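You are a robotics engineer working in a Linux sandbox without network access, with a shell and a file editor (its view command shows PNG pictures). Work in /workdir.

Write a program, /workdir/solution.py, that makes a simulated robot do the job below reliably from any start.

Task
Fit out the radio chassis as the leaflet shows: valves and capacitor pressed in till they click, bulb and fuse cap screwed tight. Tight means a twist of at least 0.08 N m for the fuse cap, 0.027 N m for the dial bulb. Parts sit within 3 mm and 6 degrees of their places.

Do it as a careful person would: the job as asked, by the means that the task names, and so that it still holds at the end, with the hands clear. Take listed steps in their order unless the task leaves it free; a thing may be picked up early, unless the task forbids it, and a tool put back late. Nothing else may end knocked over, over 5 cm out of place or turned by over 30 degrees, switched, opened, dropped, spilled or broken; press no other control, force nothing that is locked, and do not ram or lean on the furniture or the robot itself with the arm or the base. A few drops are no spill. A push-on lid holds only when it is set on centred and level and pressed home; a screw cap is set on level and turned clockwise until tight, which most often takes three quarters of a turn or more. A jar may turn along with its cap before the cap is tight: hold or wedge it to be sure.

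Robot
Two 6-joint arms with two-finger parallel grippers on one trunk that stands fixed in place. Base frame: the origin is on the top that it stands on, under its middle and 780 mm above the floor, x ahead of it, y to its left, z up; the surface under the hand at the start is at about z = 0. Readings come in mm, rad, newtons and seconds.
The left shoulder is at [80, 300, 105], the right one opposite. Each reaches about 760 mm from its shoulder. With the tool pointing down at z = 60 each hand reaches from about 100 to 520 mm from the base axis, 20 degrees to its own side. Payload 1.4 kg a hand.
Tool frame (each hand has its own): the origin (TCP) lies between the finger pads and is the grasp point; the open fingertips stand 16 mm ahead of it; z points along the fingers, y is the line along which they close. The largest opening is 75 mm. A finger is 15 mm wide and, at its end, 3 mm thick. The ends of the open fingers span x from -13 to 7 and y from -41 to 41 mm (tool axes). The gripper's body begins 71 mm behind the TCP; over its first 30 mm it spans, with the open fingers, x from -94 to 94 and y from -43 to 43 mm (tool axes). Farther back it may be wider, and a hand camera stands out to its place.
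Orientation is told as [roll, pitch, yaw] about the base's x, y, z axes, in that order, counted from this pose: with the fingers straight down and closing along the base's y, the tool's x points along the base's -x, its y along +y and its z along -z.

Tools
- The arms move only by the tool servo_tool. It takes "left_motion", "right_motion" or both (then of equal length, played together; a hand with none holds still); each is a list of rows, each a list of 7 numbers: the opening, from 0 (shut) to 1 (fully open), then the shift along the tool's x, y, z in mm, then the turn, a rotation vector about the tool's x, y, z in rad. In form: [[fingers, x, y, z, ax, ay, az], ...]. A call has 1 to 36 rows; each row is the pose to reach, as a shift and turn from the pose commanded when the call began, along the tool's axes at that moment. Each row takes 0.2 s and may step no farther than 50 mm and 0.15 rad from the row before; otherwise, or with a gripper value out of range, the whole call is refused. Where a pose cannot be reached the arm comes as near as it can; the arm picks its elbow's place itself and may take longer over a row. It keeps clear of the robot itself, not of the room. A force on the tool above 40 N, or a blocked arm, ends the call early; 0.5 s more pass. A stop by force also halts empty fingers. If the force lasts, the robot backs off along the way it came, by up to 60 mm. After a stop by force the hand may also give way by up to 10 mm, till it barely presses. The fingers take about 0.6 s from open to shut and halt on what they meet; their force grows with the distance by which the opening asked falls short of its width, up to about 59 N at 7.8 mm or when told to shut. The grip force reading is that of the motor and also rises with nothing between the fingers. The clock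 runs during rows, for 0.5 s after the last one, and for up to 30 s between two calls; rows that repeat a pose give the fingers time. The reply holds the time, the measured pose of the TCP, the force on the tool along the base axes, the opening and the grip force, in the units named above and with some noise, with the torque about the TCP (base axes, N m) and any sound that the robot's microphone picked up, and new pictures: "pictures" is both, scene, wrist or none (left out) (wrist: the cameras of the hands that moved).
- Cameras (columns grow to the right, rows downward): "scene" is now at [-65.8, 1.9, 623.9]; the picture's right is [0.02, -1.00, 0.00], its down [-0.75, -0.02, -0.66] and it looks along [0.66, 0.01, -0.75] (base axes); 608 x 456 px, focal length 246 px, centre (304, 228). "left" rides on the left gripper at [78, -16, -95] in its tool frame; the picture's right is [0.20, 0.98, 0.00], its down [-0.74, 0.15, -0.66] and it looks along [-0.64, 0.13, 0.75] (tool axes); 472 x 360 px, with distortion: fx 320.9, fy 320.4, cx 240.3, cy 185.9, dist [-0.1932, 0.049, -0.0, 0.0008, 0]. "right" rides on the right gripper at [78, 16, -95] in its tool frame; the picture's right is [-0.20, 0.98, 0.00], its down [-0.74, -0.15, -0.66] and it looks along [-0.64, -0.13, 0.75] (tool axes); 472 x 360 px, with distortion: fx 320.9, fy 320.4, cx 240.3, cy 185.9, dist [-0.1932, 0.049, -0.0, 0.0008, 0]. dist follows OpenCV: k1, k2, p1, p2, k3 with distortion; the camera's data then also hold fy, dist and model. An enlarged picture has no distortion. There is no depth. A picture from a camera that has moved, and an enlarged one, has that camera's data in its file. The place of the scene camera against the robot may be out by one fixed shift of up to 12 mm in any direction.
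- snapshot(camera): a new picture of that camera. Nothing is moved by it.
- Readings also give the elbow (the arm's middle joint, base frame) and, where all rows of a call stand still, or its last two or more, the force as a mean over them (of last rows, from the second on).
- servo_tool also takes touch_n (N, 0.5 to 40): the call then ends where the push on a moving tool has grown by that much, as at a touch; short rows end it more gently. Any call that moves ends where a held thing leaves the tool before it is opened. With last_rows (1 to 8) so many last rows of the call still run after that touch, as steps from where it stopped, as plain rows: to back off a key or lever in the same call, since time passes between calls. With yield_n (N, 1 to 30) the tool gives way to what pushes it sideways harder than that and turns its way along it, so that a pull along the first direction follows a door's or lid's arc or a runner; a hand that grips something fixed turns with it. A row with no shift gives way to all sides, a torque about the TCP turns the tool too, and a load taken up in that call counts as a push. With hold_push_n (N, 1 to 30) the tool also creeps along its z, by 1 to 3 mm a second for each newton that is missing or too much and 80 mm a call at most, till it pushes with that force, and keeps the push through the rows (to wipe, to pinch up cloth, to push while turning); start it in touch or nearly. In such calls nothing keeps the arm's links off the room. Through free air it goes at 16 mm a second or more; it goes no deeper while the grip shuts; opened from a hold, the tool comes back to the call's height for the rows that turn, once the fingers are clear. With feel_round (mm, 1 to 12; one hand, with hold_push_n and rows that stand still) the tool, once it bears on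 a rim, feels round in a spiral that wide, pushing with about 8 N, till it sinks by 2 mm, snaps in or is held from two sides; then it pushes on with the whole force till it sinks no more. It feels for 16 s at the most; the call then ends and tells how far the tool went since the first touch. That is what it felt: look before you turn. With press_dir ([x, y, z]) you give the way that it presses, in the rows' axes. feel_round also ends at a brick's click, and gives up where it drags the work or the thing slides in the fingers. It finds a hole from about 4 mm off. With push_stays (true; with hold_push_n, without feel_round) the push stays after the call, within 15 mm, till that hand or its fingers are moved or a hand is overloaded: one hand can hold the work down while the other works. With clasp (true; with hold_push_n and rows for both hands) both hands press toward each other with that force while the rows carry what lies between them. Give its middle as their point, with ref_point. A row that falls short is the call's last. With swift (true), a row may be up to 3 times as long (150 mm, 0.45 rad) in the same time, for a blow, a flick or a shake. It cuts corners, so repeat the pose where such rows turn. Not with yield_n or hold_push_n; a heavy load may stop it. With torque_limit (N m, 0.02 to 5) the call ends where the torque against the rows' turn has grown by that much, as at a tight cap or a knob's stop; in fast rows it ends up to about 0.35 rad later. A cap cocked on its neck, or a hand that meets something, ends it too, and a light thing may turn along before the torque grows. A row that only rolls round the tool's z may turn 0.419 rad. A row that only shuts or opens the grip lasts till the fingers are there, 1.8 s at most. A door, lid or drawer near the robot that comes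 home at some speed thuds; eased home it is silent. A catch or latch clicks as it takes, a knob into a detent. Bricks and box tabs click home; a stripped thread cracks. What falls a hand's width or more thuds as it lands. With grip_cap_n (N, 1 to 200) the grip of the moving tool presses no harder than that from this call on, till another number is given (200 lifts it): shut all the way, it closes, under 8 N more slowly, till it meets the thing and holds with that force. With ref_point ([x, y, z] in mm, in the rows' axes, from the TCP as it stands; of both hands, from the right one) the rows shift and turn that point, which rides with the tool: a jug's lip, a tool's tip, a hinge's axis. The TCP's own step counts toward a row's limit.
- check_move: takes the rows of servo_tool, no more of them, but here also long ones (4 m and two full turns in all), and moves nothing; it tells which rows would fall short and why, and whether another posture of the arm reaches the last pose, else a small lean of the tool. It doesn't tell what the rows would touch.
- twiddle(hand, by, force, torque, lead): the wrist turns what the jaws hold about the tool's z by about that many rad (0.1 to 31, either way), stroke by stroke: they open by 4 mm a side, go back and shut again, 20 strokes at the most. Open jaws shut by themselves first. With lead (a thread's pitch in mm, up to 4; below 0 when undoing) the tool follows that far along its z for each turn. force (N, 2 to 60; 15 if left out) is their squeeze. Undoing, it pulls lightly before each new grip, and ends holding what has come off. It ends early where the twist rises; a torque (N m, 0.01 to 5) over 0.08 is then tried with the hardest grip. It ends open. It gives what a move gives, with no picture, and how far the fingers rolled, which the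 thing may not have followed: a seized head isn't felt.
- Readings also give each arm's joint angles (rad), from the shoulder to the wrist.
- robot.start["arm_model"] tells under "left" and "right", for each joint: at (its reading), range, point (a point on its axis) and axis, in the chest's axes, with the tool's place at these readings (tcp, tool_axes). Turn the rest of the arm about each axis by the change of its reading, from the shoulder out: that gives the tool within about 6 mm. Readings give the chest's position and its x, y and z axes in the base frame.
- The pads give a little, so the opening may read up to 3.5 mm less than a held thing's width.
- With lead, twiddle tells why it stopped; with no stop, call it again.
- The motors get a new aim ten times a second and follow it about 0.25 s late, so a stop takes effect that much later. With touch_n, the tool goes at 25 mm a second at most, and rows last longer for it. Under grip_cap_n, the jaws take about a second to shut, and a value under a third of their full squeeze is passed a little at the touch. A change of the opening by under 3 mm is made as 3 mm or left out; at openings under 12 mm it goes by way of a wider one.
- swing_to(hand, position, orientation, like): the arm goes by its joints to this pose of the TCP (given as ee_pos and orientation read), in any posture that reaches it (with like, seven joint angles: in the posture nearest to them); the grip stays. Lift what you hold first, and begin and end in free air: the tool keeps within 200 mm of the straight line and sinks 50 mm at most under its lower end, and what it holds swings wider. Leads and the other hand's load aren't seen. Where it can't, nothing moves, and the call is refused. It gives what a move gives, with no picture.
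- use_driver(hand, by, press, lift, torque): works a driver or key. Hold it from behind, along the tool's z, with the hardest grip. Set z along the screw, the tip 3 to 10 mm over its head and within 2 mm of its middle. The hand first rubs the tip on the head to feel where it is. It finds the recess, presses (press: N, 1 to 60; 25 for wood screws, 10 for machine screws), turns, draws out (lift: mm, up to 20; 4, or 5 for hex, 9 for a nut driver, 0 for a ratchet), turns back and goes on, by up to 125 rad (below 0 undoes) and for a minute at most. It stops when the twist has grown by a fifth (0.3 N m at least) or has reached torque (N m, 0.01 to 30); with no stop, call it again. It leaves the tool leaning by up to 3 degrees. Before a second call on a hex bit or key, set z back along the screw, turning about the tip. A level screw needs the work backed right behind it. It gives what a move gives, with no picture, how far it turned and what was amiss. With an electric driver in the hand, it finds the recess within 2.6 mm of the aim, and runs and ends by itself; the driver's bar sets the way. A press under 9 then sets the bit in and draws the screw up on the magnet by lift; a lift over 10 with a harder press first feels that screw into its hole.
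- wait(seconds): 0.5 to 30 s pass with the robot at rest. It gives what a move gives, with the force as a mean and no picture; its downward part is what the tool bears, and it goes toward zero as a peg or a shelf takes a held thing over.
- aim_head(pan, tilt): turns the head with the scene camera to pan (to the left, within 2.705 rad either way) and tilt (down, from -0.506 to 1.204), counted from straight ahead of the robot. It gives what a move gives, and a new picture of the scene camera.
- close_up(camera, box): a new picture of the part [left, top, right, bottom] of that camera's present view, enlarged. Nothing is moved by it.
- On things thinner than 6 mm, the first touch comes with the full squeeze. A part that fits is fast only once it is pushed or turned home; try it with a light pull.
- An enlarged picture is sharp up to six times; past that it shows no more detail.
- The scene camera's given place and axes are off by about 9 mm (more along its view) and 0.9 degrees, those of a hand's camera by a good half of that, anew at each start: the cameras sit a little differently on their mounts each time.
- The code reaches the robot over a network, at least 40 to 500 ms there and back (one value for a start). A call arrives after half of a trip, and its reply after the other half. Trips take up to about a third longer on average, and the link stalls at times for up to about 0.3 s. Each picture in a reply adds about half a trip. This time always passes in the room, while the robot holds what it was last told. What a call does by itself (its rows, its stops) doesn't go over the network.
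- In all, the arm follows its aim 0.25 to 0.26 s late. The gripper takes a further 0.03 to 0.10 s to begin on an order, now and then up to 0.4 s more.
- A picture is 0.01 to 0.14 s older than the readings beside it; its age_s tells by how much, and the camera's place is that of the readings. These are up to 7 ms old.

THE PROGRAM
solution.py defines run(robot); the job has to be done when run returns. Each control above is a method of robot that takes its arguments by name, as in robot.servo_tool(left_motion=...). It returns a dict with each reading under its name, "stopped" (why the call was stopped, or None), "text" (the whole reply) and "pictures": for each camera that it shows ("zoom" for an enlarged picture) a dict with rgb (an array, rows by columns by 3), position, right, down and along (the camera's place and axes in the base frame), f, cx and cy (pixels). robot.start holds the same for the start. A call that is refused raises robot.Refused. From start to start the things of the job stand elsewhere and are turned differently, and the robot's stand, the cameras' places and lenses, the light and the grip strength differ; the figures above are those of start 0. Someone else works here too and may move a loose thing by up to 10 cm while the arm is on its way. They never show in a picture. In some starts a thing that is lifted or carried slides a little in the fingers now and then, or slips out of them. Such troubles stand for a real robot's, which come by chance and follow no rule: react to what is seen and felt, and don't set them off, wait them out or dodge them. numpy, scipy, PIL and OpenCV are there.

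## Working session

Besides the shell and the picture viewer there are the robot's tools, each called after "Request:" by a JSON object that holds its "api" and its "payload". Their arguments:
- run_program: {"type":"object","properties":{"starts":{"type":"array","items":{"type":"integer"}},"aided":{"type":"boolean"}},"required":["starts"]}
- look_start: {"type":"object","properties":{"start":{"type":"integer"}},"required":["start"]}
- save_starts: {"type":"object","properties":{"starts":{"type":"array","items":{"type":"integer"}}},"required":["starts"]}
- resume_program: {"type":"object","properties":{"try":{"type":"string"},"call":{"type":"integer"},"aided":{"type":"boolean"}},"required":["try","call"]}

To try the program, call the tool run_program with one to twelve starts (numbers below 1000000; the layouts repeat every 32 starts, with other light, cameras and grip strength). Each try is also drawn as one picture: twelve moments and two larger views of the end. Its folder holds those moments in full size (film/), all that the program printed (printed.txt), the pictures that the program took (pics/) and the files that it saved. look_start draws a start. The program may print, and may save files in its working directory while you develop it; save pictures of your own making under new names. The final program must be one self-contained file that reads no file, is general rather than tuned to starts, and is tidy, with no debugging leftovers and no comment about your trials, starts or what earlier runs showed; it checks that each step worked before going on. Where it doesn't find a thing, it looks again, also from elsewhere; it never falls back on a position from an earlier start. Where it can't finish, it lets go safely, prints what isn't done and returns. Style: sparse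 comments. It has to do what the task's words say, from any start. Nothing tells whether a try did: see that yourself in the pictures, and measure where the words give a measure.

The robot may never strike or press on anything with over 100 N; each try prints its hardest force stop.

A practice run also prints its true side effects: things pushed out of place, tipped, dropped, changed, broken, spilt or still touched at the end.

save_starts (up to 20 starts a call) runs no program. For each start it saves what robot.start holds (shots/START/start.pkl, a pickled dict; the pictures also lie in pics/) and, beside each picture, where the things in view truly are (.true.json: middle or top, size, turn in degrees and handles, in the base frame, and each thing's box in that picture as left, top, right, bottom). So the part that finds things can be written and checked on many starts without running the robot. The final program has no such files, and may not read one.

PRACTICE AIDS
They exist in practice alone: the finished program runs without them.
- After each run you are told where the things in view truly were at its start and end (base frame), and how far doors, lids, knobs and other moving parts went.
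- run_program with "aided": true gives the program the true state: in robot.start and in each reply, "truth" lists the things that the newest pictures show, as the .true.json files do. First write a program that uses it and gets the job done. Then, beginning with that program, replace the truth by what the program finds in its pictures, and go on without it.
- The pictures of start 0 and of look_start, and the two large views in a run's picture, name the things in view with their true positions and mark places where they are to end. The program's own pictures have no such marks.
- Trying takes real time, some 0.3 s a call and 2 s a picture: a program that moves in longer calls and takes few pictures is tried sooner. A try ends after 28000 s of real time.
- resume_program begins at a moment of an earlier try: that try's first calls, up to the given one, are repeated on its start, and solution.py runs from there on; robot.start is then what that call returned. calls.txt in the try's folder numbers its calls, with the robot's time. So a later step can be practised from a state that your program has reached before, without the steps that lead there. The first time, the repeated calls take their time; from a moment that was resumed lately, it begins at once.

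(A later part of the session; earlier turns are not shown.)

```bash
cd /workdir && cat src/job.py
```

```text
# ---------------------------------------------------------------- the job

STEPS = [(BULB, 'bulb'), (FUSE, 'fuse'), (CAP, 'fuse'), (LARGE, 'large valve'), (CAPACITOR, 'capacitor'), (RED, 'red valve')]
STEPS += [(kind, socket) for kind in (SMALL, CAN) for socket in ('left', 'middle', 'right')]
STEPS += [(COPPER, 'copper coil'), (SILVER, 'silver coil')]
CLICKING = [LARGE, CAPACITOR, RED, SMALL]
# the foot's height when set on the thread and when tight, and the squeeze and twist to screw with
THREADS = {BULB: (5.5, -0.5, 22, 0.06), CAP: (16.5, 10.5, 30, 0.16)}
PITCH = 2.0
# how a part may sit in the fingers, and how it may slide there, in the tool's axes
PLAY, SLIDE = np.array([1.5, 0.8, 1.5, 0.012, 0.03, 0.012]), np.array([6, 0.3, 6, 0.005, 0.15, 0.005])
# how a part may stand in its socket, and how it may be off when sunk too little or when knocked
SEATED, RAISED, KNOCKED = [0.7, 0.7, 3, 0.02, 0.02, 0.02], [0.5, 0.5, 5, 0.02, 0.02, 0.01], [6, 6, 5, 0.25, 0.25, 0.1]


class Seat:
    """Where a part is to end."""

    def __init__(self, kind, name):
        self.kind, self.name, self.effort = kind, name, 0
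        self.tries, self.clicked, self.drift = 0, False, np.zeros(3)
        self.T = shift([*SOCKETS[name][:2], PLATE + 0.7])
        self.mouth = SOCKETS[name][4] - 0.7
        self.rest, self.home = THREADS.get(kind, (0, 0))[:2]

    def at(self, height):
        return shift(height * UP) @ self.T

    def offset(self, T):
        return T[:3, 3] - self.T[:3, 3]

    def holds(self, T):
        return alike(self.kind, T, self.at(self.home), 2.6, 0.09)

    def takes(self, T):
        """Whether a part that stands so can be pressed or screwed home."""
        return alike(self.kind, T, self.at(self.home + 3), 5.5, 0.15)

    def wedges(self, T):
        """Whether a part that stands so would take the chassis along if it were lifted."""
        (x, y, z), start = self.offset(T), self.mouth if self.kind is FUSE else self.rest
        return self.kind in (FUSE, *THREADS) and z < start - 2 and np.hypot(x, y) < 4 and T[2, 2] > 0.95


class Hands(Bench):
    """Taking parts up, measuring them in the fingers and setting them down."""

    def confirm(self, arm, part):
        """Looks at the part from close by, and tells whether it is as it was thought to be."""
        kind, before, cover = part.kind, part.T, self.cover(part)
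        view = arm.look_at(kind.frame(before, 10))
        if share_seen(kind, before, view, cover) < 0.4:
            self.note('hidden', kind.name)
            return True
        spread = leeway(kind, before) + [0, 0, 2.5 if floor_at(*before[:2, 3]) == PLATE else 0.7, 0.005, 0.005, 0]
        fit = refind(kind, before, view, spread, spread * [2, 2, 1, 1, 1, 1], cover)
        if not kind.spot and kind is not FUSE:
            other = refind(kind, flipped(kind, fit.T), view, spread, spread * [2, 2, 1, 1, 1, 1], cover)
            self.note('flip', other.evidence - fit.evidence)
            fit = other if other.evidence > fit.evidence + 0.04 * fit.count else fit
        self.note('confirm', kind.name, fit.score, fit.count, 'moved', ((fit.T - before) @ kind.middle)[:3, 3], np.degrees(angle_between(fit.T[:3, 2], before[:3, 2])), draw=(view, kind, fit.T))
        free = refind(kind, fit.T, view, ASKEW, 2 * ASKEW, cover) if fit.score < kind.usual - 0.1 else fit
        if fit.score < 0.45 or (free.score > fit.score + 0.1 and not alike(kind, free.T, fit.T, 4, 0.2)):
            self.forget(part)
            raise Trouble('the %s is not where it was' % kind.name)
        part.T = fit.T
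        if kind.spot and (T := right_way(kind, fit.T, view, cover)) is not None:
            self.note('ends', 'as thought' if alike(kind, T, fit.T, 6, 0.15) else 'TURNED OVER')
            part.T, part.ends_known = T, True
        return alike(kind, part.T, before, 6, 0.15)

    def tell_ends(self, part):
        """Looks along a lying part, to see which end is which."""
        for arm in sorted(self.arms, key=lambda arm: -arm.side * part.middle[1]):
            for way in (220, -220):
                tool = None if part.ends_known else self.vantage(arm, part.middle, way * part.T[:3, 2] + 180 * UP)
                if tool is not None:
                    self.park(self.arms[arm.side > 0])
                    self.go(arm, tool)
                    self.confirm(arm, part)
        part.ends_known = True

    def take(self, part, move):
        arm, kind, planned = move.arm, part.kind, part.T
        width = grip_width(kind, move.hold)
        self.park(self.arms[arm.side > 0])
        arm.grip = min(1, (width + move.play + 1) / FULL)
        self.go(arm, move.pick @ shift([0, 0, -50]))
        if not self.confirm(arm, part):
            return False
        pick = part.T @ inv(planned) @ move.pick
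        arm.glide(pick @ shift([0, 0, -40]), pick @ shift([0, 0, -10]))
        arm.glide(pick, step=5)
        self.note('at', arm.T[:3, 3] - pick[:3, 3], arm=arm)
        arm.open_to(0, 1, grip_cap_n=kind.squeeze)
        if not -5 < arm.opening - width < 3:
            self.note('missed', width, arm=arm)
            self.forget(part)
            self.withdraw(arm, width + move.play + 1)
            raise Trouble('the fingers missed the %s' % kind.name)
        arm.load, arm.hold = part, pinched(kind, inv(arm.T) @ part.T)
        arm.clicked, arm.fumbles, part.likeness = False, 0, None
        return True

    def lift(self, arm):
        x, y, z = arm.held[:3, 3]
        height = max(30, PLATE + arm.load.kind.rise - z) if floor_at(x, y) == PLATE else 30
        tool = shift(height * UP) @ arm.T
        if arm.room(arm.joints_for(tool)) > 0.02:
            arm.glide(tool)

    def measure_hold(self, arm, view=None):
        """Measures how the load sits in the fingers, and tells whether it could be made out."""
        part, kind = arm.load, arm.load.kind
        if not arm.laden:
            raise Trouble('the %s has left the fingers' % kind.name)
        view = view or arm.look_at(kind.frame(arm.held, 8))
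        tool, hold, cover = view.T @ inv(arm.lens), pinched(kind, arm.hold), self.cover(part)
        if share_seen(kind, tool @ arm.hold, view, cover) < 0.08:
            self.note('hidden in hand', kind.name)
            return True
        fit = refind(kind, tool @ hold, view, PLAY, SLIDE, cover, tool[:3, :3])
        if fit.score < 0.65:
            fits = [refind(kind, tool @ start, view, PLAY, SLIDE, cover, tool[:3, :3]) for start in slipped(hold)]
            far = max(fits, key=lambda fit: fit.evidence)
            self.note('far', fit.score, fit.count, far.score, far.count, apply(inv(far.T) @ tool, [0, 0, 6]))
            if far.score > fit.score + 0.05 and far.evidence > max(fit.evidence, 0) + 10:
                fit = far
        self.note('hold', fit.score, fit.count, 'slid', (inv(tool) @ fit.T - arm.hold)[:3, 3], np.degrees(angle_between(fit.T[:3, 2], (tool @ arm.hold)[:3, 2])), arm=arm, draw=(view, kind, fit.T))
        if fit.score < (0.42 if alike(kind, fit.T, tool @ hold, 5, 0.1) else kind.usual - 0.15):
            return False
        arm.hold = inv(tool) @ fit.T
        return True

    def sight(self, arm, points, free=False):
        """Measures the hand against the chassis; gives a close view of the points."""
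        wide, close = arm.look(), arm.look_at(points)
        bodies, given, found = self.bodies(arm.load) + ([(arm.load.kind.block, arm.held)] if arm.load else []), wide.T, []
        for start, coarse, spread in [(given, [], (3, 0.01)), (inv(arm.nudge) @ given, [6, 4, 3], (6, 0.02))]:
            wide.T = start
            found.append((locate([wide, close], coarse + [2, 1.5, 1, 0.5], spread, bodies), wide.T))
            if found[0][0].score > 0.65:
                break
        fit, wide.T = max(found, key=lambda entry: entry[0].score)
        close.T = wide.T
        self.note('sight', fit.score, fit.count, (wide.T @ inv(arm.lens) - arm.T)[:3, 3], 'tries', len(found))
        if fit.score < 0.4:
            raise Trouble('the %s hand cannot make out the chassis' % arm.hand)
        if free and fit.score > 0.55:
            arm.add_sighting(wide, fit.information)
        tool = wide.T @ inv(arm.lens)
        arm.nudge = tool @ inv(arm.T) @ arm.nudge
        close.covers = hand_covers(tool, arm.opening)
        return close

    def withdraw(self, arm, opening, part=None):
        """Opens the fingers and draws them straight back."""
        arm.open_to(opening, 3)
        tools = arm.T @ shift(np.outer([30, 40, 50], -UP))
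        q = arm.joints_for(tools)
        clear = (arm.room(q) > 0.02) & (arm.gaps(q, opening, self.solids(part)) > 0)
        arm.glide(tools[max(0, clear.cumprod().sum() - 1)], step=10)

    def let_go(self, arm):
        part, arm.load = arm.load, None
        self.withdraw(arm, grip_width(part.kind, arm.hold) + 8, part)

    @staticmethod
    def tool_for(arm, T):
        """The tool's pose that gives its load the pose T."""
        return aligned(arm.load.kind, T, arm.held) @ inv(arm.hold)

    def bring(self, arm, plan, levels):
        """Takes the load to over the best place for it as it sits in the fingers; gives that place."""
        part = arm.load
        for _ in range(4):
            hold = arm.hold
            part.level, goal, put = plan.best_put(arm, hold, [level for level in levels if level or not arm.slipping])
            self.go(arm, shift((30 if part.level else part.kind.rise) * UP) @ put)
            self.measure_hold(arm)
            if alike(part.kind, hold, arm.hold, 3, 0.08):
                break
        return goal

    def set_down(self, arm, goal):
        part = arm.load
        arm.glide(self.tool_for(arm, shift(12 * UP) @ goal))
        arm.glide(self.tool_for(arm, shift(3 * UP) @ goal), step=4)
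        arm.push(1.5, 5)
        self.note('down', (arm.held - goal)[:3, 3], arm.held[:3, 2], arm=arm)
        part.T = shift(((arm.held - goal) @ part.kind.middle)[:3, 3] * [1, 1, 0]) @ goal
        self.let_go(arm)
        if 0.1 < abs(goal[2, 2]) < 0.95:
            self.forget(part)
            raise Trouble('the %s had to be set down at a slant' % part.kind.name)

    def free_hands(self):
        """Sets down what a hand still holds, unless it stands in its socket; forgets where a part is that has left it."""
        for arm in self.arms:
            part = arm.load
            if part and arm.laden and (part.kind is CAN or not part.socket):
                part.T, part.socket, arm.fumbles = arm.held, None, arm.fumbles + 1
                if arm.fumbles > 2:
                    self.forget(part)
                    self.lower_loads()
                else:
                    self.lift(arm)
                    self.set_down(arm, self.bring(arm, Plan(self.arms, part, None, self.solids(part)), [1, 2, 3]))
                    part.level = 3
            elif part or arm.grip == 0:
                if part:
                    part.T, part.level, arm.load = arm.held, 3, None
                    if floor_at(*part.T[:2, 3]) < PLATE or part.T[2, 3] > PLATE + 20:
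                        self.forget(part)
                self.withdraw(arm, arm.opening + 9, part)

    def lower_loads(self):
        """Lowers what a hand still holds onto whatever is below it, and lets go."""
        for arm in self.arms:
            if arm.load:
                for _ in range(5 if arm.laden else 0):
                    arm.push(2, 25)
                self.let_go(arm)


class Job(Hands):
    def __init__(self, robot):
        super().__init__(robot)
        self.seats = [Seat(*step) for step in STEPS]
        self.setbacks = (Trouble, robot.Refused, ValueError, LookupError)

    def part_in(self, seat):
        return next((part for part in self.parts if part.kind is seat.kind and part.socket == seat.name), None)

    def undone(self):
        return [seat for seat in self.seats if not (self.part_in(seat) and self.part_in(seat).home)]

    def fit_out(self):
        """Takes the steps in their order, and goes back to one whose part has come loose."""
        chores, seat = [self.survey, self.check_table], self.seats[0]
        while seat.effort < 40:
            try:
                while chores:
                    chores.pop(0)()
                if not self.undone():
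                    return
                seat = self.undone()[0]
                seat.effort += 1
                if self.advance(seat):
                    self.note('DONE', seat.kind.name, seat.name)
                    seat.tries, chores = 0, [self.check_table, self.inspect]
            except self.setbacks as trouble:
                self.note('TROUBLE', trouble)
                print('Setback with the %s: %s' % (seat.kind.name, trouble))
                seat.effort += 4
                chores = [self.free_hands, self.survey, self.check_table]
                plugged = [part for part in self.parts if part.socket and part.kind in CLICKING]
                if isinstance(trouble, Loosened) and plugged:
                    plugged[np.argmin([np.linalg.norm(part.middle - trouble.place) for part in plugged])].home = False
        raise Trouble('the %s does not get home' % seat.kind.name)

    def inspect(self):
        """Looks from close by at each fitted part that the scene camera should show in its place and does not."""
        view = self.scene(corners([-80, -165, PLATE], [80, 165, 150]))
        locate([view], [2, 1, 0.5], (3, 0.005), self.bodies())
        uppermost = {seat.name: (seat, part) for seat in self.seats if (part := self.part_in(seat))}
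        for seat, part in uppermost.values():
            if part.home and part.kind not in THREADS and share_seen(part.kind, part.T, view, self.cover(part)) > 0.4:
                fit = fit_part(part.kind, part.T, [view], SEATED, [2, 1.5, 1, 0.5], self.cover(part))
                self.note('inspect', part.kind.name, part.socket, fit.score, fit.count, ((fit.T - part.T) @ part.kind.middle)[:3, 3], angle_between(fit.T[:3, 2], part.T[:3, 2]))
                if fit.score < 0.45:
                    self.look_over(part, seat)

    def look_over(self, part, seat):
        arm = self.arms[int(part.middle[1] < self.stand[1, 3])]
        tool = self.vantage(arm, part.middle, [-110, 40 * arm.side, 200])
        part.home = False
        if tool is not None:
            self.go(arm, tool)
            self.examine(arm, part, seat)
            part.home = seat.holds(part.T)
            self.park(arm)

    def stand_down(self):
        for chore in (self.free_hands, self.lower_loads, self.park):
            try:
                chore()
            except self.setbacks as trouble:
                print('Setback in standing down: %s' % trouble)

    def advance(self, seat):
        """Makes one carry, or one try at getting home what stands in the socket; tells whether the step is done."""
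        part = self.part_in(seat)
        if part and not seat.wedges(part.T) and (seat.tries > 1 or not seat.takes(part.T)):
            self.note('NOT HOME')
            part.socket = None
        elif part and part.kind in THREADS:
            part.home = self.screw(part, seat)
            seat.tries += 1
            return part.home
        for part in self.loose():
            if part.kind is seat.kind and not part.ends_known and abs(part.T[2, 2]) < 0.8:
                self.tell_ends(part)
        plan, move = self.choose(seat)
        arm, part = move.arm, plan.part
        self.note('move', part.kind.name, arm.hand, 'level', move.level, 'cost %.1f tilt %.0f' % (move.cost, np.degrees(np.arctan2(-move.hold[0, 2], -move.hold[2, 2]))), 'for', seat.name)
        if not self.take(part, move):
            return False
        if not part.socket:
            self.lift(arm)
            self.measure_hold(arm)
            if arm.slipping and part.rests and angle_between(arm.held[:3, 2], part.T[:3, 2]) < 0.15:
                self.note('SLIPPING')
                self.set_down(arm, part.T)
                return False
            goal = self.bring(arm, plan, range(move.level, 4))
            if part.level:
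                self.set_down(arm, goal)
                part.level = 3 if plan.seat is None else part.level
                return False
            self.enter(arm, seat)
        part.socket, seat.tries = seat.name, seat.tries + 1
        part.home = self.insert(arm, seat)
        return part.home

    def choose(self, seat):
        """The next carry: of a part for this seat, or of one that is in its way."""
        parts = [part for part in self.parts if part.kind is seat.kind and part.socket in (None, seat.name)]
        if not parts:
            raise Trouble('no %s was found' % seat.kind.name)
        parts, goal = [part for part in parts if part.level < 3] or parts, seat.at(seat.rest)
        for give, play in ((0, 10), (0, 7), (6, 7), (12, 5)):
            self.clutter[0].give = give
            plans = [Plan(self.arms, part, goal, self.solids(part)) for part in parts]
            options = [(plan, move) for plan in plans if (move := plan.first_move(plan.part.level - 1, play))]
            if options:
                return min(options, key=lambda option: option[1].cost)
            for part in parts:
                others = [other for other in self.loose() if other is not part]
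                others = sorted(others, key=lambda other: np.linalg.norm(other.middle - part.middle))[:4]
                for group in [[other] for other in others] + [others]:
                    if Plan(self.arms, part, goal, self.solids(part, *group)).first_move(2, play):
                        for other in group:
                            plan = Plan(self.arms, other, None, self.solids(other))
                            if move := plan.first_move(1, play):
                                return plan, move
        raise Trouble('the %s cannot be got at' % seat.kind.name)

    def foot_over(self, arm, seat, free=False):
        """Measures how the load's foot stands against its seat."""
        points = np.vstack([seat.kind.frame(arm.held, 6), apply(seat.at(seat.mouth), corners([-22, -22, -8], [22, 22, 0]))])
        if not self.measure_hold(arm, self.sight(arm, points, free)):
            raise Trouble('the %s cannot be made out in the fingers' % seat.kind.name)
        self.note('FOOT', seat.offset(arm.held), arm.held[:2, 2], self.true(seat))
        return seat.offset(arm.held)

    def enter(self, arm, seat):
        """Gets the load's foot into the socket's mouth."""
        seat.tries, seat.clicked, seat.drift = 0, False, np.zeros(3)
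        self.foot_over(arm, seat, True)
        if seat.kind in (CAP, CAN):
            arm.glide(self.tool_for(arm, seat.at(seat.rest + seat.kind.rise - 4)), step=5)
        for _ in range(6):
            arm.glide(self.tool_for(arm, seat.at(seat.mouth + 9)), step=8)
            self.foot_over(arm, seat, True)
            arm.glide(self.tool_for(arm, seat.at(seat.mouth + 4.5)), step=3)
            arm.glide(self.tool_for(arm, seat.at(seat.mouth + 2)), step=3)
            if self.slip_over(arm, seat) if seat.kind is CAN else self.feel_in(arm, seat):
                return
            arm.glide(shift(8 * UP) @ arm.T, step=4)
        raise Trouble('the %s does not go into its socket' % seat.kind.name)

    def slip_over(self, arm, seat):
        arm.sway(arm.held[:3, 3], seat.offset(arm.held) - seat.mouth * UP + seat.drift)
        foot = self.foot_over(arm, seat)
        seat.drift = np.clip(seat.drift + foot * [0.6, 0.6, 0], -3, 3)
        return foot[2] < seat.mouth - 1

    def feel_in(self, arm, seat):
        foot = seat.offset(arm.held) - arm.inward
        arm.push(2, 3)
        if seat.offset(arm.held)[2] < seat.mouth - 4 and self.foot_over(arm, seat)[2] < seat.mouth - 2.2:
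            return True
        for width in (3, 3.5, 4.5):
            arm.stir(-foot, width, 2, 32)
            foot = self.foot_over(arm, seat)
            if foot[2] < seat.mouth - 2.2 or (seat.kind is CAP and width > 3 and np.hypot(*foot[:2]) < 2):
                return True
            if np.hypot(*foot[:2]) > 6 or arm.held[2, 2] < 0.997:
                break
        return False

    def sink(self, arm, seat):
        """Works the load down its socket."""
        if seat.kind is FUSE:
            for force in (7, 11, 15, 19, 23):
                if seat.offset(arm.held)[2] > -0.8:
                    arm.wriggle(seat.at(seat.mouth)[:3, 3], force)
                    self.note('sink', force, seat.offset(arm.held), arm=arm)
        elif seat.kind not in THREADS:
            for force in (4, 8, 12):
                arm.stir([0, 0, 0], 2.5, force, 14)
                self.note('sink', force, seat.offset(arm.held), arm=arm)
                if self.foot_over(arm, seat)[2] < (4 if seat.kind in CLICKING else 1.5):
                    break

    def press(self, arm):
        """Presses down harder and harder, till a click."""
        for force in (18, 24, 30):
            if not arm.clicked:
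                arm.push(force, 6)
                self.note('press', force, arm=arm)

    def insert(self, arm, seat):
        """Takes the load down its socket and lets go; tells whether it is home."""
        part, kind = arm.load, seat.kind
        self.sink(arm, seat)
        height = seat.rest if kind in THREADS else max(seat.offset(arm.held)[2], 0)
        if kind in CLICKING:
            self.press(arm)
        arm.push(1, 8)
        part.T = seat.at(0 if arm.clicked else height)
        seat.clicked |= arm.clicked
        self.let_go(arm)
        self.examine(arm, part, seat)
        return seat.holds(part.T) and (seat.clicked if kind in CLICKING else kind not in THREADS and seat.offset(part.T)[2] < 1.5)

    def examine(self, arm, part, seat):
        """Measures how the part stands in its socket."""
        kind, T = part.kind, seat.at(seat.offset(part.T)[2])
        view = self.sight(arm, kind.frame(T, 12), True)
        fit = refind(kind, T, view, SEATED, RAISED, self.cover(part))
        if fit.score < 0.55:
            fit = refind(kind, fit.T, view, SEATED, KNOCKED, self.cover(part))
        self.note('EXAMINE', fit.score, fit.count, seat.offset(fit.T), fit.T[:2, 2], self.true(seat), draw=(view, kind, fit.T))
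        if fit.score < 0.45:
            self.forget(part)
            raise Trouble('the %s did not stay in its socket' % kind.name)
        part.T = fit.T

    def sweep(self, part, seat):
        """The arm and the tool's poses, 5 degrees apart and clockwise, for the best stroke."""
        kind, best, left = part.kind, (np.inf,), seat.offset(part.T)[2] - seat.home
        turned = seat.at(seat.offset(part.T)[2] + 0.5) @ about(2, -np.radians(np.arange(0, 360, 5)))
        for arm in self.arms:
            for tilt in (0, 10, 20, 30):
                tools = turned @ inv(hold_of(kind.grips[0], tilt, 6))
                cost = cost_of(arm, [(shift(-depth * UP) @ tools, 2 * kind.radius + 9) for depth in (0, left)], self.solids(part))
                for count in (25, 19, 13, 9):
                    windows = (np.arange(72)[:, None] + np.arange(count)) % 72
                    worst = cost[windows].max(1) + 60 / count + 0.02 * tilt
                    if worst.min() < best[0]:
                        best = (worst.min(), arm, tools[windows[worst.argmin()]])
        if np.isinf(best[0]):
            raise Trouble('there is no room to turn the %s' % kind.name)
        return best[1:]

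    def screw(self, part, seat):
        """Turns the part clockwise, stroke by stroke, till twice in a row the twist stops the hand."""
        kind, width = part.kind, 2 * part.kind.radius
        (arm, tools), (squeeze, twist) = self.sweep(part, seat), THREADS[kind][2:]
        self.park(self.arms[arm.side > 0])
        arm.grip = (width + 9) / FULL
        self.go(arm, tools[0] @ shift([0, 0, -35]))
        self.sight(arm, kind.frame(part.T, 15), True)
        arm.glide(tools[0], step=8)
        turned, stops, height = 0.0, 0, seat.offset(part.T)[2]
        while stops < 2 and turned < 28:
            lower = shift(-min(PITCH * turned / (2 * np.pi), height - seat.home) * UP)
            part.T = lower @ seat.at(height)
            arm.glide(lower @ tools[0])
            arm.open_to(0, 1, grip_cap_n=squeeze)
            if abs(arm.opening - width + 1) > 3:
                break
            T = arm.T
            turns = [seat.at(-min(k, 3)) @ about(2, -np.radians(5 * k)) @ inv(seat.T) @ T for k in range(1, len(tools))]
            stopped = arm.trace(T, turns, torque_limit=twist)['stopped']
            angle = -twist_of(arm.T @ inv(T))[5]
            turned += max(angle, 0.2)
            stops = 0 if 'torque' not in (stopped or '') else stops + 1 if angle < 0.45 else 1
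            self.note('stroke', np.degrees(angle), 'dz', (arm.T - T)[2, 3], self.true(seat) if stopped else '', arm=arm)
            arm.open_to(width + 9, 1)
            arm.follow(arm.joints_for(lower @ tools[np.clip(round(np.degrees(angle) / 5), 0, len(tools) - 1)::-1]), step=20)
        self.withdraw(arm, width + 9, part)
        self.examine(arm, part, seat)
        return stops == 2 and seat.holds(part.T)
```

```bash
cd /workdir && cat src/bench.py
```

```text
# ---------------------------------------------------------------- the robot at its table

# x, y, z, azimuth, lean and roll of the left tool for looks at the chassis
SIGHTING_POSES = [(-70, 90, 210, -0.6, 0.4, 0), (-100, 30, 180, 0, 0.3, 0), (-40, 120, 180, -1.2, 0.3, 0),
                  (-220, 110, 170, -0.4, 0.05, 0), (-210, -60, 170, -0.3, 0.3, 0.8), (-60, 260, 190, -1.4, 0.3, 0),
                  (-40, 90, 185, -0.6, 0.3, 0.9), (-60, 40, 180, -0.6, 0.35, -0.9), (-60, 30, 170, -0.6, 0.65, 0)]
# spots of the table's left half, each with the side from which the hand's camera looks at it
SURVEY = [(-160, 70, 0, 120), (-160, 250, -60, -100), (-150, 430, 0, -100), (-20, 440, -40, 120), (-10, 260, -40, 140),
          (110, 260, -60, 120), (120, 420, -150, -130), (110, 460, -100, 90)]


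class Bench:
    """The arms and cameras, and what is known of the things on the table."""

    def __init__(self, robot):
        self.robot = robot
        self.arms = [Arm(robot, 'left'), Arm(robot, 'right')]
        self.parts, self.lost, self.clutter = [], [], []
        self.stand = self.eye = np.eye(4)
        self.head = None
        self.surveys = 0

    @property
    def neck(self):
        return Solid(self.stand @ shift([0, 0, 300]), [48, 300])

    def solids(self, *skip):
        return FIXTURES + self.clutter + [self.neck] + [p.kind.solid(p.T) for p in self.parts if p not in skip]

    def bodies(self, *skip):
        return [(p.kind.block, p.T) for p in self.parts if p not in skip]

    def cover(self, part):
        return FURNITURE + self.bodies(part) + (COLLARS if part.kind not in (CAP, CAN) else [])

    def loose(self):
        return [part for part in self.parts if not part.socket]

    def forget(self, part):
        self.parts = [other for other in self.parts if other is not part]
        self.lost.append(part)

    def scene(self, points):
        pic = self.head
        box = box_round(apply(inv(self.eye), points), pic['f'], (pic['cx'], pic['cy']), pic['rgb'].shape[1::-1])
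        view = View(self.robot.close_up(camera='scene', box=box)['pictures']['zoom'])
        view.T = self.eye
        view.covers = [cover for arm in self.arms for cover in hand_covers(arm.T, arm.opening)]
        return view

    def go(self, arm, T):
        other = self.arms[arm.side > 0]
        arm.nudge = np.eye(4)
        path = route(arm, arm.joints_for(T), self.solids(arm.load) + other.solids(), arm.load and (arm.load.kind, arm.hold))
        arm.follow(path)

    def park(self, *arms):
        for arm in arms or self.arms:
            if np.linalg.norm(arm.T[:3, 3] - arm.rest[:3, 3]) > 40:
                self.go(arm, arm.rest)

    def set_up(self):
        for arm in self.arms:
            arm.follow(arm.joints_for(np.array([pose(heading(0, 0.4), [380, arm.side * 300, 220]), arm.rest])))
        self.find_chassis()
        for arm in self.arms:
            arm.stand = self.stand
        for arm in self.arms:
            self.calibrate(arm)
            self.park(arm)
            self.arms[arm.side > 0].partner = arm.solids() + [arm.plinth]

    def find_chassis(self):
        for pan, tilt in [(0.0, 0.9), (0.0, 0.8), (0.2, 0.9), (-0.2, 0.9)]:
            self.head = self.robot.aim_head(pan=pan, tilt=tilt)['pictures']['scene']
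            given = self.eye = camera_pose(self.head)
            view = self.scene(corners([260, -340, 0], [520, 340, 100]))
            seek_chassis(view)
            if locate([view], [5, 4, 3, 2, 1], (15, 0.05)).score > 0.5:
                self.eye = view.T
                self.sight_head((15, 0.05))
                self.stand = shift(self.eye[:3, 3]) @ about(2, twist_of(self.eye @ inv(given))[5]) @ shift(-given[:3, 3])
                self.stand[2, 3] = 0
                return
        raise Trouble('the chassis was not found')

    def sight_head(self, spread):
        views = [self.scene(corners([-80, y - 85, 54], [80, y + 85, 64])) for y in (-85, 85)]
        locate(views, [2, 1, 0.5, 0.5], spread, self.bodies())
        self.eye = views[0].T

    def calibrate(self, arm):
        views, s = [], arm.side
        for x, y, z, azimuth, lean, roll in SIGHTING_POSES:
            q = arm.joints_for(pose(heading(s * azimuth, lean, s * roll), [x, s * y + 0.3 * self.stand[1, 3], z]))
            if arm.room(q) < 0.03:
                continue
            arm.follow([q])
            view = arm.look()
            if len(views) < 5:
                turn_onto_chassis(view, 0.05 if views else 0.2)
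                view.covers = hand_covers(view.T @ inv(arm.lens), arm.opening)
            fit = locate([view], [5, 4, 3, 2, 1.5, 1, 0.6], (15, 0.05))
            self.note('sight', arm.hand, round(fit.score, 2), fit.count, twist_of(inv(view.tool @ arm.lens) @ view.T)[:3])
            if fit.score > 0.5:
                arm.add_sighting(view, fit.information)
                views.append(view)
        if len(views) < 3:
            raise Trouble('the %s hand could not see the chassis' % arm.hand)
        lens, views = arm.lens, views[-3:] + [arm.look((60, 90, 420, 340))]
        fit = Fit([(view, finger_edges(arm.opening)) for view in views], lambda x: [inv(lens @ shifted(x))] * len(views),
                  lambda x: x / np.repeat([3, 0.008], 3), np.zeros(6), [2, 1.5, 1, 0.6, 0.4])
        arm.finger_sighting = (inv(lens @ shifted(fit.x)), whitener(fit.information, 0.15, 0.001))
        arm.calibrate()

    def vantage(self, arm, spot, offset):
        """The tool's pose that has the spot in plain view, from as near as may be to that offset."""
        steps = np.array([[x, y, z] for x in (-120, -60, 0, 60) for y in (-60, 0, 60) for z in (-50, 0, 50)])
        sight = turn_to([0, -0.27, 1], UP) @ inv(arm.lens)
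        rolls = about(2, np.arange(24) * np.pi / 12)
        tools = np.vstack([shift(spot + way) @ turn_to(UP, -way) @ rolls @ sight for way in offset + steps])
        cost = cost_of(arm, [(tools, FULL)], self.solids() + [box_solid([-900, -900, 0], [900, 900, 135])])
        cost += np.repeat(np.linalg.norm(steps, axis=1) / 30, 24) + 0.4 * np.abs(arm.joints_for(tools) - arm.q).sum(1)
        return tools[cost.argmin()] if np.isfinite(cost.min()) else None

    def overview(self, places=()):
        self.park()
        views = [self.scene(corners([-250, 0, 0], [200, side * 480, 60])) for side in (1, -1)]
        views += [self.scene(corners([x - 140, y - 140, 0], [x + 140, y + 140, 60])) for x, y, _ in places]
        locate(views, [3, 2, 1], (4, 0.006), self.bodies(), landmarks)
        return prepared(views)

    def hand_views(self, arm, places):
        """Views of the arm's half of the table and of these places, from other sides each time."""
        views, arm.grip = [], 1.0
        extra = [(x + dx, arm.side * y, 50 - dx, 60) for x, y, _ in places for dx in (-60, 60) if arm.side * y > -120]
        for x, y, dx, dy in SURVEY + extra:
            offset = apply(about(2, 0.7 * (self.surveys % 3 - 3 * (self.surveys % 3 > 1))), [dx, arm.side * dy, 300])
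            tool = self.vantage(arm, np.array([x, arm.side * y, 20.0]), offset)
            if tool is not None:
                self.go(arm, tool)
                views.append(arm.look())
                locate(views[-1:], [3, 2, 1], (2, 0.005), self.bodies(), landmarks)
        self.park(arm)
        return prepared(views)

    def survey(self):
        """Finds the loose parts and whatever else stands on the table; looks again while a part is missing."""
        places = []
        for _ in range(3):
            views = self.overview(places) + self.hand_views(self.arms[0], places) + self.hand_views(self.arms[1], places)
            self.surveys += 1
            known = self.parts
            solids = BULK + [self.neck] + [arm.plinth for arm in self.arms]
            self.parts = search(views, known, search_area(places), solids, [part.kind for part in self.lost])
            self.clutter = [Clutter(views, np.array([arm.foot[:2, 3] for arm in self.arms]))]
            kinds = [part.kind for part in self.parts]
            self.lost = [part for part in self.lost + known if kinds.count(part.kind) < KIT.count(part.kind)
                         and all(np.linalg.norm(part.middle - found.middle) > 15 for found in self.parts)]
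            if len(kinds) == len(KIT):
                break
            places = [part.middle for part in self.lost[-3:]]
            self.note('INCOMPLETE', len(self.parts), places)
        self.note('survey', len(self.parts), '; '.join('%s %.2f %s %s' % (p.kind.name, getattr(p, 'merit', 9), p.middle.round(), p.T[:3, 2].round(1)) for p in self.loose()), keep=dict(parts=[(p.kind.name, p.T, p.socket) for p in self.parts], heights=self.clutter[0].heights))

    def check_table(self):
        """Surveys anew if a loose part no longer looks as it did."""
        views = self.overview()
        for view in views:
            for part in self.parts:
                if part.socket:
                    blank(view, part.kind.block, part.T, 1)
        for part in self.loose():
            stencil, before = Stencil.of(part.kind), part.likeness
            part.likeness = stencil.score(part.T[None], views)[0] if stencil.match(part.T[None], views)[2][0] > 0.5 else None
            if before and part.likeness and part.likeness < before - 0.15:
                self.note('changed', part.kind.name, before, part.likeness)
                self.forget(part)
                self.survey()
                return self.check_table()
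```

```bash
cd /workdir && cat src/model.py; cat t59.py; cat st.py
```

```text
# ---------------------------------------------------------------- the kit, in the chassis frame (mm)

PLATE = 56.8
BOARD = 9.0
# x, y, outer radius, inner radius, height
TUBES = {
    'bulb': (-7.55, -146.0, 7.45, 5.0, 9.6),
    'fuse': (45.7, -135.95, 10.0, 6.4, 19.7),
    'large valve': (40.65, 43.25, 20.3, 16.75, 8.5),
    'capacitor': (40.65, -18.2, 18.85, 15.15, 8.5),
    'red valve': (40.65, -77.6, 17.35, 13.65, 8.5),
    'left': (-39.8, 125.8, 14.8, 11.25, 8.5),
    'middle': (-39.8, 13.05, 14.8, 11.25, 8.5),
    'right': (-39.8, -99.7, 14.8, 11.25, 8.5),
}
FRAMES = {'silver coil': (-39.8, 69.4, 15.5, 13.4, 8.45), 'copper coil': (-39.8, -43.3, 15.5, 13.4, 8.45)}
SOCKETS = {**TUBES, **FRAMES}
BODY = ([-80, -162, BOARD], [80, 162, PLATE])
CORE = ([23.2, 88.85, PLATE], [58.4, 153.7, PLATE + 51.5])
WINDING = ([11, 100, PLATE + 6], [71, 143, PLATE + 46])
KNOBS = [([-94, y - 12, 25], [-80, y + 12, 52]) for y in (-135, 135)]
CHASSIS = [Block(corners(*box)) for box in [BODY, CORE, WINDING] + KNOBS]
BOARD_BOX = ([-115, -375, 0], [115, 375, BOARD])
HOLDERS = [(-75, -215, 12.5, 8), (-75, -277, 12, 8)]
LEAFLET, LEAFLET_POSE = ([0, -212, 0], [60, 212, 330]), shift([117, 0, 0]) @ about(1, 0.63)
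FURNITURE = [(block, np.eye(4)) for block in CHASSIS] + [(Block(corners(*LEAFLET)), LEAFLET_POSE)]
BULK = [box_solid(*box) for box in [BODY, CORE, WINDING] + KNOBS] + [box_solid(*LEAFLET, LEAFLET_POSE)]
FIXTURES = BULK + [Solid(shift([x, y, BOARD]), [r, h]) for x, y, r, h in HOLDERS]
FIXTURES += [Solid(shift([x, y, PLATE]), [r] * (1 + (name in FRAMES)) + [h]) for name, (x, y, r, _, h) in SOCKETS.items()]
COLLARS = [(Block(np.vstack([circle(r, z, 4)[0] for z in (0, h)])), shift([x, y, PLATE])) for x, y, r, _, h in TUBES.values()]
COLLARS += [(Block(corners([-r, -r, 0], [r, r, h])), shift([x, y, PLATE])) for x, y, r, _, h in FRAMES.values()]
COLLARS += [(Block(np.vstack([circle(r, z, 4)[0] for z in (0, h)])), shift([x, y, BOARD])) for x, y, r, h in HOLDERS]
PLATE_SPOTS = [(-55, -138), (-38, -138), (-60, -14), (-60, 41), (-60, -72), (-60, 98), (0, -110)]
FLOORS = [box_solid(*BOARD_BOX), box_solid([-900, -900, -80], [900, 900, 0])]


def chassis_edges(eye, step):
    lines = []
    for x, y, outer, inner, h in TUBES.values():
        lines += [circle(r, PLATE + h, step, (x, y))[:2] for r in (outer, inner)]
        P, tangent, out = circle(outer, PLATE, step, (x, y))
        near = out @ (eye - [x, y, 0]) > outer
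        lines.append((P[near], tangent[near]))
        P, tangent, _ = circle(inner, PLATE, step, (x, y))
        mouth = P + (eye - P) * h / max(eye[2] - PLATE, 1)
        clear = np.hypot(mouth[:, 0] - x, mouth[:, 1] - y) < inner - 0.5
        lines.append((P[clear], tangent[clear]))
    for x, y, outer, inner, h in FRAMES.values():
        lines += box_edges([x - outer, y - outer, PLATE], [x + outer, y + outer, PLATE + h], eye, step)
        rim = corners([x - inner, y - inner, PLATE + h], [x + inner, y + inner, PLATE + h])[[0, 2, 6, 4, 0]]
        lines += [segment(a, b, step) for a, b in zip(rim, rim[1:])]
    rim = corners([-79.2, -162, PLATE], [79.2, 162, PLATE])[[0, 2, 6, 4, 0]]
    lines += [segment(a, b, 2 * step) for a, b in zip(rim, rim[1:])]
    lines += [circle(2.2, PLATE + 1.1, step, (-73.2, y))[:2] for y in np.linspace(-154, 154, 6)]
    lines += box_edges(*CORE, eye, 1.5 * step)
    P, tangent = joined(lines)
    seen = ~(CHASSIS[1].hides(P, eye, -1) | CHASSIS[2].hides(P, eye, 1))
    return P[seen], tangent[seen]


def landmarks(eye, step):
    P, tangent = joined(box_edges(*BOARD_BOX, eye, 3 * step) + [circle(r, BOARD + h, step, (x, y))[:2] for x, y, r, h in HOLDERS])
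    seen = ~hidden(P, eye, FURNITURE)
    return joined([(P[seen], tangent[seen]), chassis_edges(eye, step)])


# ranges of brightness, warmth and redness against the board
COLOURS = {
    'dark': [(-9, -0.45), (-0.45, 0.1), (-0.1, 0.2)],
    'grey': [(-0.9, 0.35), (-0.5, -0.14), (-0.08, 0.15)],
    'metal': [(-0.4, 9), (-0.55, -0.14), (-0.1, 0.15)],
    'amber': [(-0.8, 9), (0.1, 1.2), (-0.9, -0.22)],
    'red': [(-9, 9), (0, 1.5), (0.4, 2)],
    'blue': [(-9, 9), (-1.5, -0.5), (-0.05, 0.4)],
    'copper': [(-9, 9), (0.52, 2), (-0.35, 0.35)],
}


class Kind:
    """A kind of part: its outline as (height, radius), the circles that show on it, where to grip it, and its colours upward.

    Where both ends have the same shape, spot is the height and radius of the dark spot that one of them has.
    Glass and mirrors show a fainter outline: usual is how well the part matches a picture."""

    def __init__(self, name, outline, marks, grips, zones, core=None, spot=None, square=False, rise=35, squeeze=200, usual=0.77):
        self.name, self.outline, self.marks, self.grips, self.square = name, outline, marks, grips, square
        self.borders, self.colours = zones[1::2], np.array([list(COLOURS).index(colour) for colour in zones[::2]])
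        self.length, self.radius = outline[-1][0], max(r for _, r in outline)
        self.spot, self.rise, self.squeeze, self.usual = spot, rise, squeeze, usual
        self.core = []
        if core:
            low, high, disc, stem, dome = core
            self.core = [(low, 0), (low, disc), (low + 0.6, disc), (low + 0.6, stem),
                         (high - 0.6, stem), (high - 0.6, disc), (high, disc), (high, 0)]
            self.opaque = np.array(self.core + outline[2:4] + [(z, stem) for z in np.linspace(low, high, 8)] + [dome]).T
        r = self.radius
        self.box = ([-r, -r, 0], [r, r, self.length])
        rings = [circle(r, z, r / 2)[0] for z, r in outline if r > 0]
        self.block = Block(corners(*self.box) if square else np.vstack(rings))
        self.middle = shift([0, 0, self.length / 2])

    def width(self, height):
        return 2 * np.interp(height + np.arange(-8, 9), *np.array(self.outline).T).max()

    def contour(self, eye, step):
        if self.square:
            dot = [circle(*self.spot[::-1], step)[:2]] if eye[2] > self.length + 10 else []
            return joined(box_edges(*self.box, eye, step, 1.0, step >= 2) + dot)
        lines = lathe_edges(self.outline, self.marks, eye, step)
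        if not self.core:
            return joined(lines)
        P, tangent = joined(lines + lathe_edges(self.core, [self.core[2][0], self.core[5][0]], eye, step))
        z, r = self.opaque
        share = (z - P[:, 2:]) / (eye[2] - P[:, 2:] + 1e-9)
        passing = np.hypot(*(P[:, k:k + 1] + share * (eye[k] - P[:, k:k + 1]) for k in (0, 1)))
        seen = ~((share > 0) & (share < 1) & (passing < r - 0.3)).any(1)
        return P[seen], tangent[seen]

    def frame(self, T, border):
        return apply(T, corners(np.subtract(self.box[0], border), np.add(self.box[1], border)))

    def solid(self, T):
        return Solid(T @ self.middle, [self.radius] * (1 + self.square) + [self.length / 2])

    def balls(self):
        radius = self.radius * (1.3 if self.square else 1.05)
        heights = np.linspace(0.7 * radius, self.length - 0.7 * radius, 5)
        return np.c_[heights[:, None] * UP, np.full(5, radius)]


SMALL = Kind('small valve', [(0, 0), (0, 9.8), (1.4, 10.7), (20, 10.7), (20.1, 10.55), (53, 10.5), (59.1, 8), (62, 2.3), (62, 0)],
             [20], [42, 34], ['dark', 20, 'grey'], core=(23.4, 45.6, 8.1, 5.4, (53.5, 9.6)), usual=0.66)
LARGE = Kind('large valve', [(0, 0), (0, 15.6), (1.2, 16.4), (19.6, 16.4), (19.7, 14.5), (23.9, 15.15), (54.7, 19.5),
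                             (74.1, 14.05), (83.8, 13.5), (91, 4.05), (91, 0)], [19.6], [54], ['dark', 20, 'grey'],
             core=(23.1, 74.3, 12.4, 8.1, (80, 12.9)), usual=0.66)
RED = Kind('red valve', [(0, 0), (0, 13.15), (19.6, 13.15), (25.1, 13.45), (47.1, 15.8), (67.4, 11.55), (79, 4), (79, 0)],
           [0, 19.6, 79], [47], ['dark', 20, 'red'])
CAPACITOR = Kind('capacitor', [(0, 0), (0, 13.85), (1.7, 14.85), (49.6, 15), (55.9, 15.05), (66.6, 14.6), (68, 12.2), (68, 0)],
                 [49.6, 55.9, 68], [48, 38], ['blue', 50, 'metal', 56, 'blue'])
BULB = Kind('bulb', [(0, 0), (0, 3.7), (1.4, 4.7), (11.8, 4.9), (16.9, 7.8), (28.5, 7.7), (31.7, 5.7), (34, 3.8), (34, 0)],
            [11.8], [24], ['amber'], squeeze=25)
FUSE = Kind('fuse', [(0, 0), (0, 6.35), (6.6, 6.45), (29, 6.45), (36, 6.35), (36, 0)], [0, 6.6, 29, 36], [30], ['metal'])
CAP = Kind('fuse cap', [(0, 0), (0, 10.4), (0, 13.35), (30, 13.35), (30, 0)], [0, 30], [20], ['dark'], spot=(0, 10.4))
CAN = Kind('screening can', [(0, 0), (0, 16.75), (12.3, 16.85), (54.4, 16.85), (67.7, 16.7), (70, 15.05), (70, 4.85), (70, 0)],
           [0, 12.3, 54.4, 67.7, 70], [48, 38], ['dark', 0, 'metal'], rise=72, usual=0.68)
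COPPER, SILVER = (Kind(name, [(0, 0), (0, 13), (56, 13), (56, 0)], [], [44, 36], [colour], spot=(56.5, 3.9), square=True)
                  for name, colour in [('copper coil', 'copper'), ('silver coil', 'metal')])
KINDS = [BULB, FUSE, CAP, LARGE, CAPACITOR, RED, SMALL, CAN, COPPER, SILVER]
KIT = KINDS + [SMALL, CAN] * 2

# ---------------------------------------------------------------- the hand, in the tool frame

FULL = 75.0
TIP = 16.8
FINGER_OUTLINE = np.array([[-39, 1.4, -23.5], [-5, -0.2, 14.9], [6.5, 0.3, 17], [7.65, 2.6, 16.5], [8, 7.4, -11], [8.1, 23.8, -50.5]])
FINGER = [Block([[-5, 0, 15], [6.5, 0, 17], [7.6, 2.6, 16.5], [-5, 2.6, 15], [8, 0.5, -11], [8, 7.4, -11],
                 [-28, 1, -11], [-28, 6, -11]]),
          Block([[8, 0.5, -11], [8, 7.4, -11], [-28, 1, -11], [-28, 6, -11], [9, 2, -60], [9, 25, -60], [8.1, 24, -50],
                 [-80, 2, -60], [-80, 25, -60]])]
PALM = Block(corners([-94, -45, -101], [12, 45, -60]))


def finger_edges(opening):
    def contour(eye, step):
        sides = [(FINGER_OUTLINE + [0, opening / 2, 0]) * [1, s, 1] for s in (1, -1)]
        return joined([segment(a, b, step) for side in sides for a, b in zip(side, side[1:])])
    return contour


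def finger_balls():
    balls = []
    for z in (TIP - 0.5, 12, 7, 1, -5, -11, -19, -28, -38, -48, -58):
        back = max(-5.5 - 1.2 * (TIP - z), -86)
        thick = np.interp(-z, [-TIP, 11, 50], [2.6, 7.4, 24])
        margin = np.interp(-z, [-TIP, 0, 50], [0.5, 1.0, 4.0])
        for x in np.linspace(back, 7.6, 3 + int((7.6 - back) / (9 if z > -12 else 22))):
            balls += [[x, 0.5 + margin, z, margin], [x, thick, z, margin]]
    return np.array(balls)


FINGER_BALLS = finger_balls()
PALM_BALLS = np.array([[x, y, -80, 18] for x in (-80, -42, -4) for y in (-34, 0, 34)] + [[-44, 0, z, 40] for z in (-115, -150)])
CAMERA_BALLS = np.array([[15, -8, -125, 16], [48, -13, -119, 16], [86, -18, -107, 25]])
# the wrist and its motor, in the frame of the wrist's yaw joint
WRIST_BALLS = np.array([[0, 0, 0, 44]] + [[x, y, z, 26] for x in (-73, -45) for y in (-12, 12) for z in (-26, 10)])


def hand_balls(opening, side):
    """Groups of balls (x, y, z, radius) that cover the hand."""
    fingers = np.vstack([(FINGER_BALLS + [0, opening / 2, 0, 0]) * [1, s, 1, 1] for s in (1, -1)])
    ends = fingers[:, 2] > -20
    return [fingers[ends], fingers[~ends], np.vstack([PALM_BALLS, CAMERA_BALLS * [1, side, 1, 1]])]


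def hand_covers(T, opening):
    return [(block, T @ np.diag([1, s, 1, 1]) @ shift([0, opening / 2, 0])) for block in FINGER for s in (1, -1)] + [(PALM, T)]
from t55 import *
job=prep('036_start219',794); L,R=job.arms
can=[p for p in job.loose() if p.kind is CAN][0]; print(can.middle,L.foot[:3,3],[(p.kind.name,p.middle) for p in job.loose()])
print(show(job))
tilts=np.r_[-125, -110, -100:-75:10, -70, -62, -55, -48, -40:45:10, 48, 55, 62, 70, 80:105:10, 110, 125]
plan=Plan(job.arms,can,job.undone()[0].at(0),job.solids(can))
holds,_=plan.holds(tilts,CAN.grips,[6])
def report(tag):
    for a in job.arms:
        c=reach_costs(a,CAN,[can.T],holds,plan.solids,10)[0][0].reshape(len(tilts),-1).min(1)
        print(tag,a.hand,[(int(t),round(float(x),1)) for t,x in zip(tilts,c) if np.isfinite(x)])
report('now')
# which limit binds for the left arm?
spins=np.arange(0,6.28,np.pi/12)
for a in job.arms:
  for tilt in (-55,-40,-20,0,20,40,55,70):
    T=can.T@about(2,spins)@inv(hold_of(48,tilt,6)); out=[]
    for name,st in (('pick',T),('back',T@shift([0,0,-50])),('up',shift(30*UP)@T)):
        q=a.joints_for(st); room=a.room(q); F=[a.foot@f for f in frames(q)]; hand=hand_balls(44,a.side)
        G=[(apply(F[4],b[:,:3]),b[:,3]) for b in hand]; read=a.stand@a.root@frames(q-a.slack(USUAL_POSTURE))[4]
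        G2=[(apply(read,b[:,:3]),b[:,3]) for b in hand]
        sh,el=F[0][:,None,:3,3],F[1][:,None,:3,3]; palm,up=G[2][0]-sh,unit(el-sh); al=np.clip((palm*up).sum(-1,keepdims=True),-100,264)
        own=(np.linalg.norm(palm-al*up,axis=-1)-G[2][1]).min(1)-55
        out.append([room,own,clearance(G,[a.plinth]+a.partner,60),clearance(G2,[a.plinth]+a.partner,60)])
    m=np.min(out,0); ok=m[0]>0.04
    if ok.any():
        k=np.argsort(-np.where(ok,np.minimum(np.minimum(m[1],m[2]),m[3]),-999))[:2]; print(a.hand,tilt,ok.sum(),[(round(float(m[0,j]),2),*m[1:,j].round().tolist()) for j in k])
import sys,glob,pickle,numpy as np
import solution as S
from solution import *
np.set_printoptions(precision=1,suppress=True,linewidth=200)
class Dummy:
    Refused=KeyError
    log=[0]
def state(run,i):
    fs=sorted(glob.glob('/workdir/runs/%s/states/*.pkl'%run)); f=[f for f in fs if int(f.split('/')[-1][:4])<=i][-1]
    job=S._restore(Dummy(),f); log=pickle.load(open('/workdir/runs/%s/log.pkl'%run,'rb'))
    return job,log
def at(job,log,i):
    while 'left_ee_pos' not in log[i][2]: i-=1
    for a in job.arms: a.reply=log[i][2]; a.nudge=np.eye(4)
```

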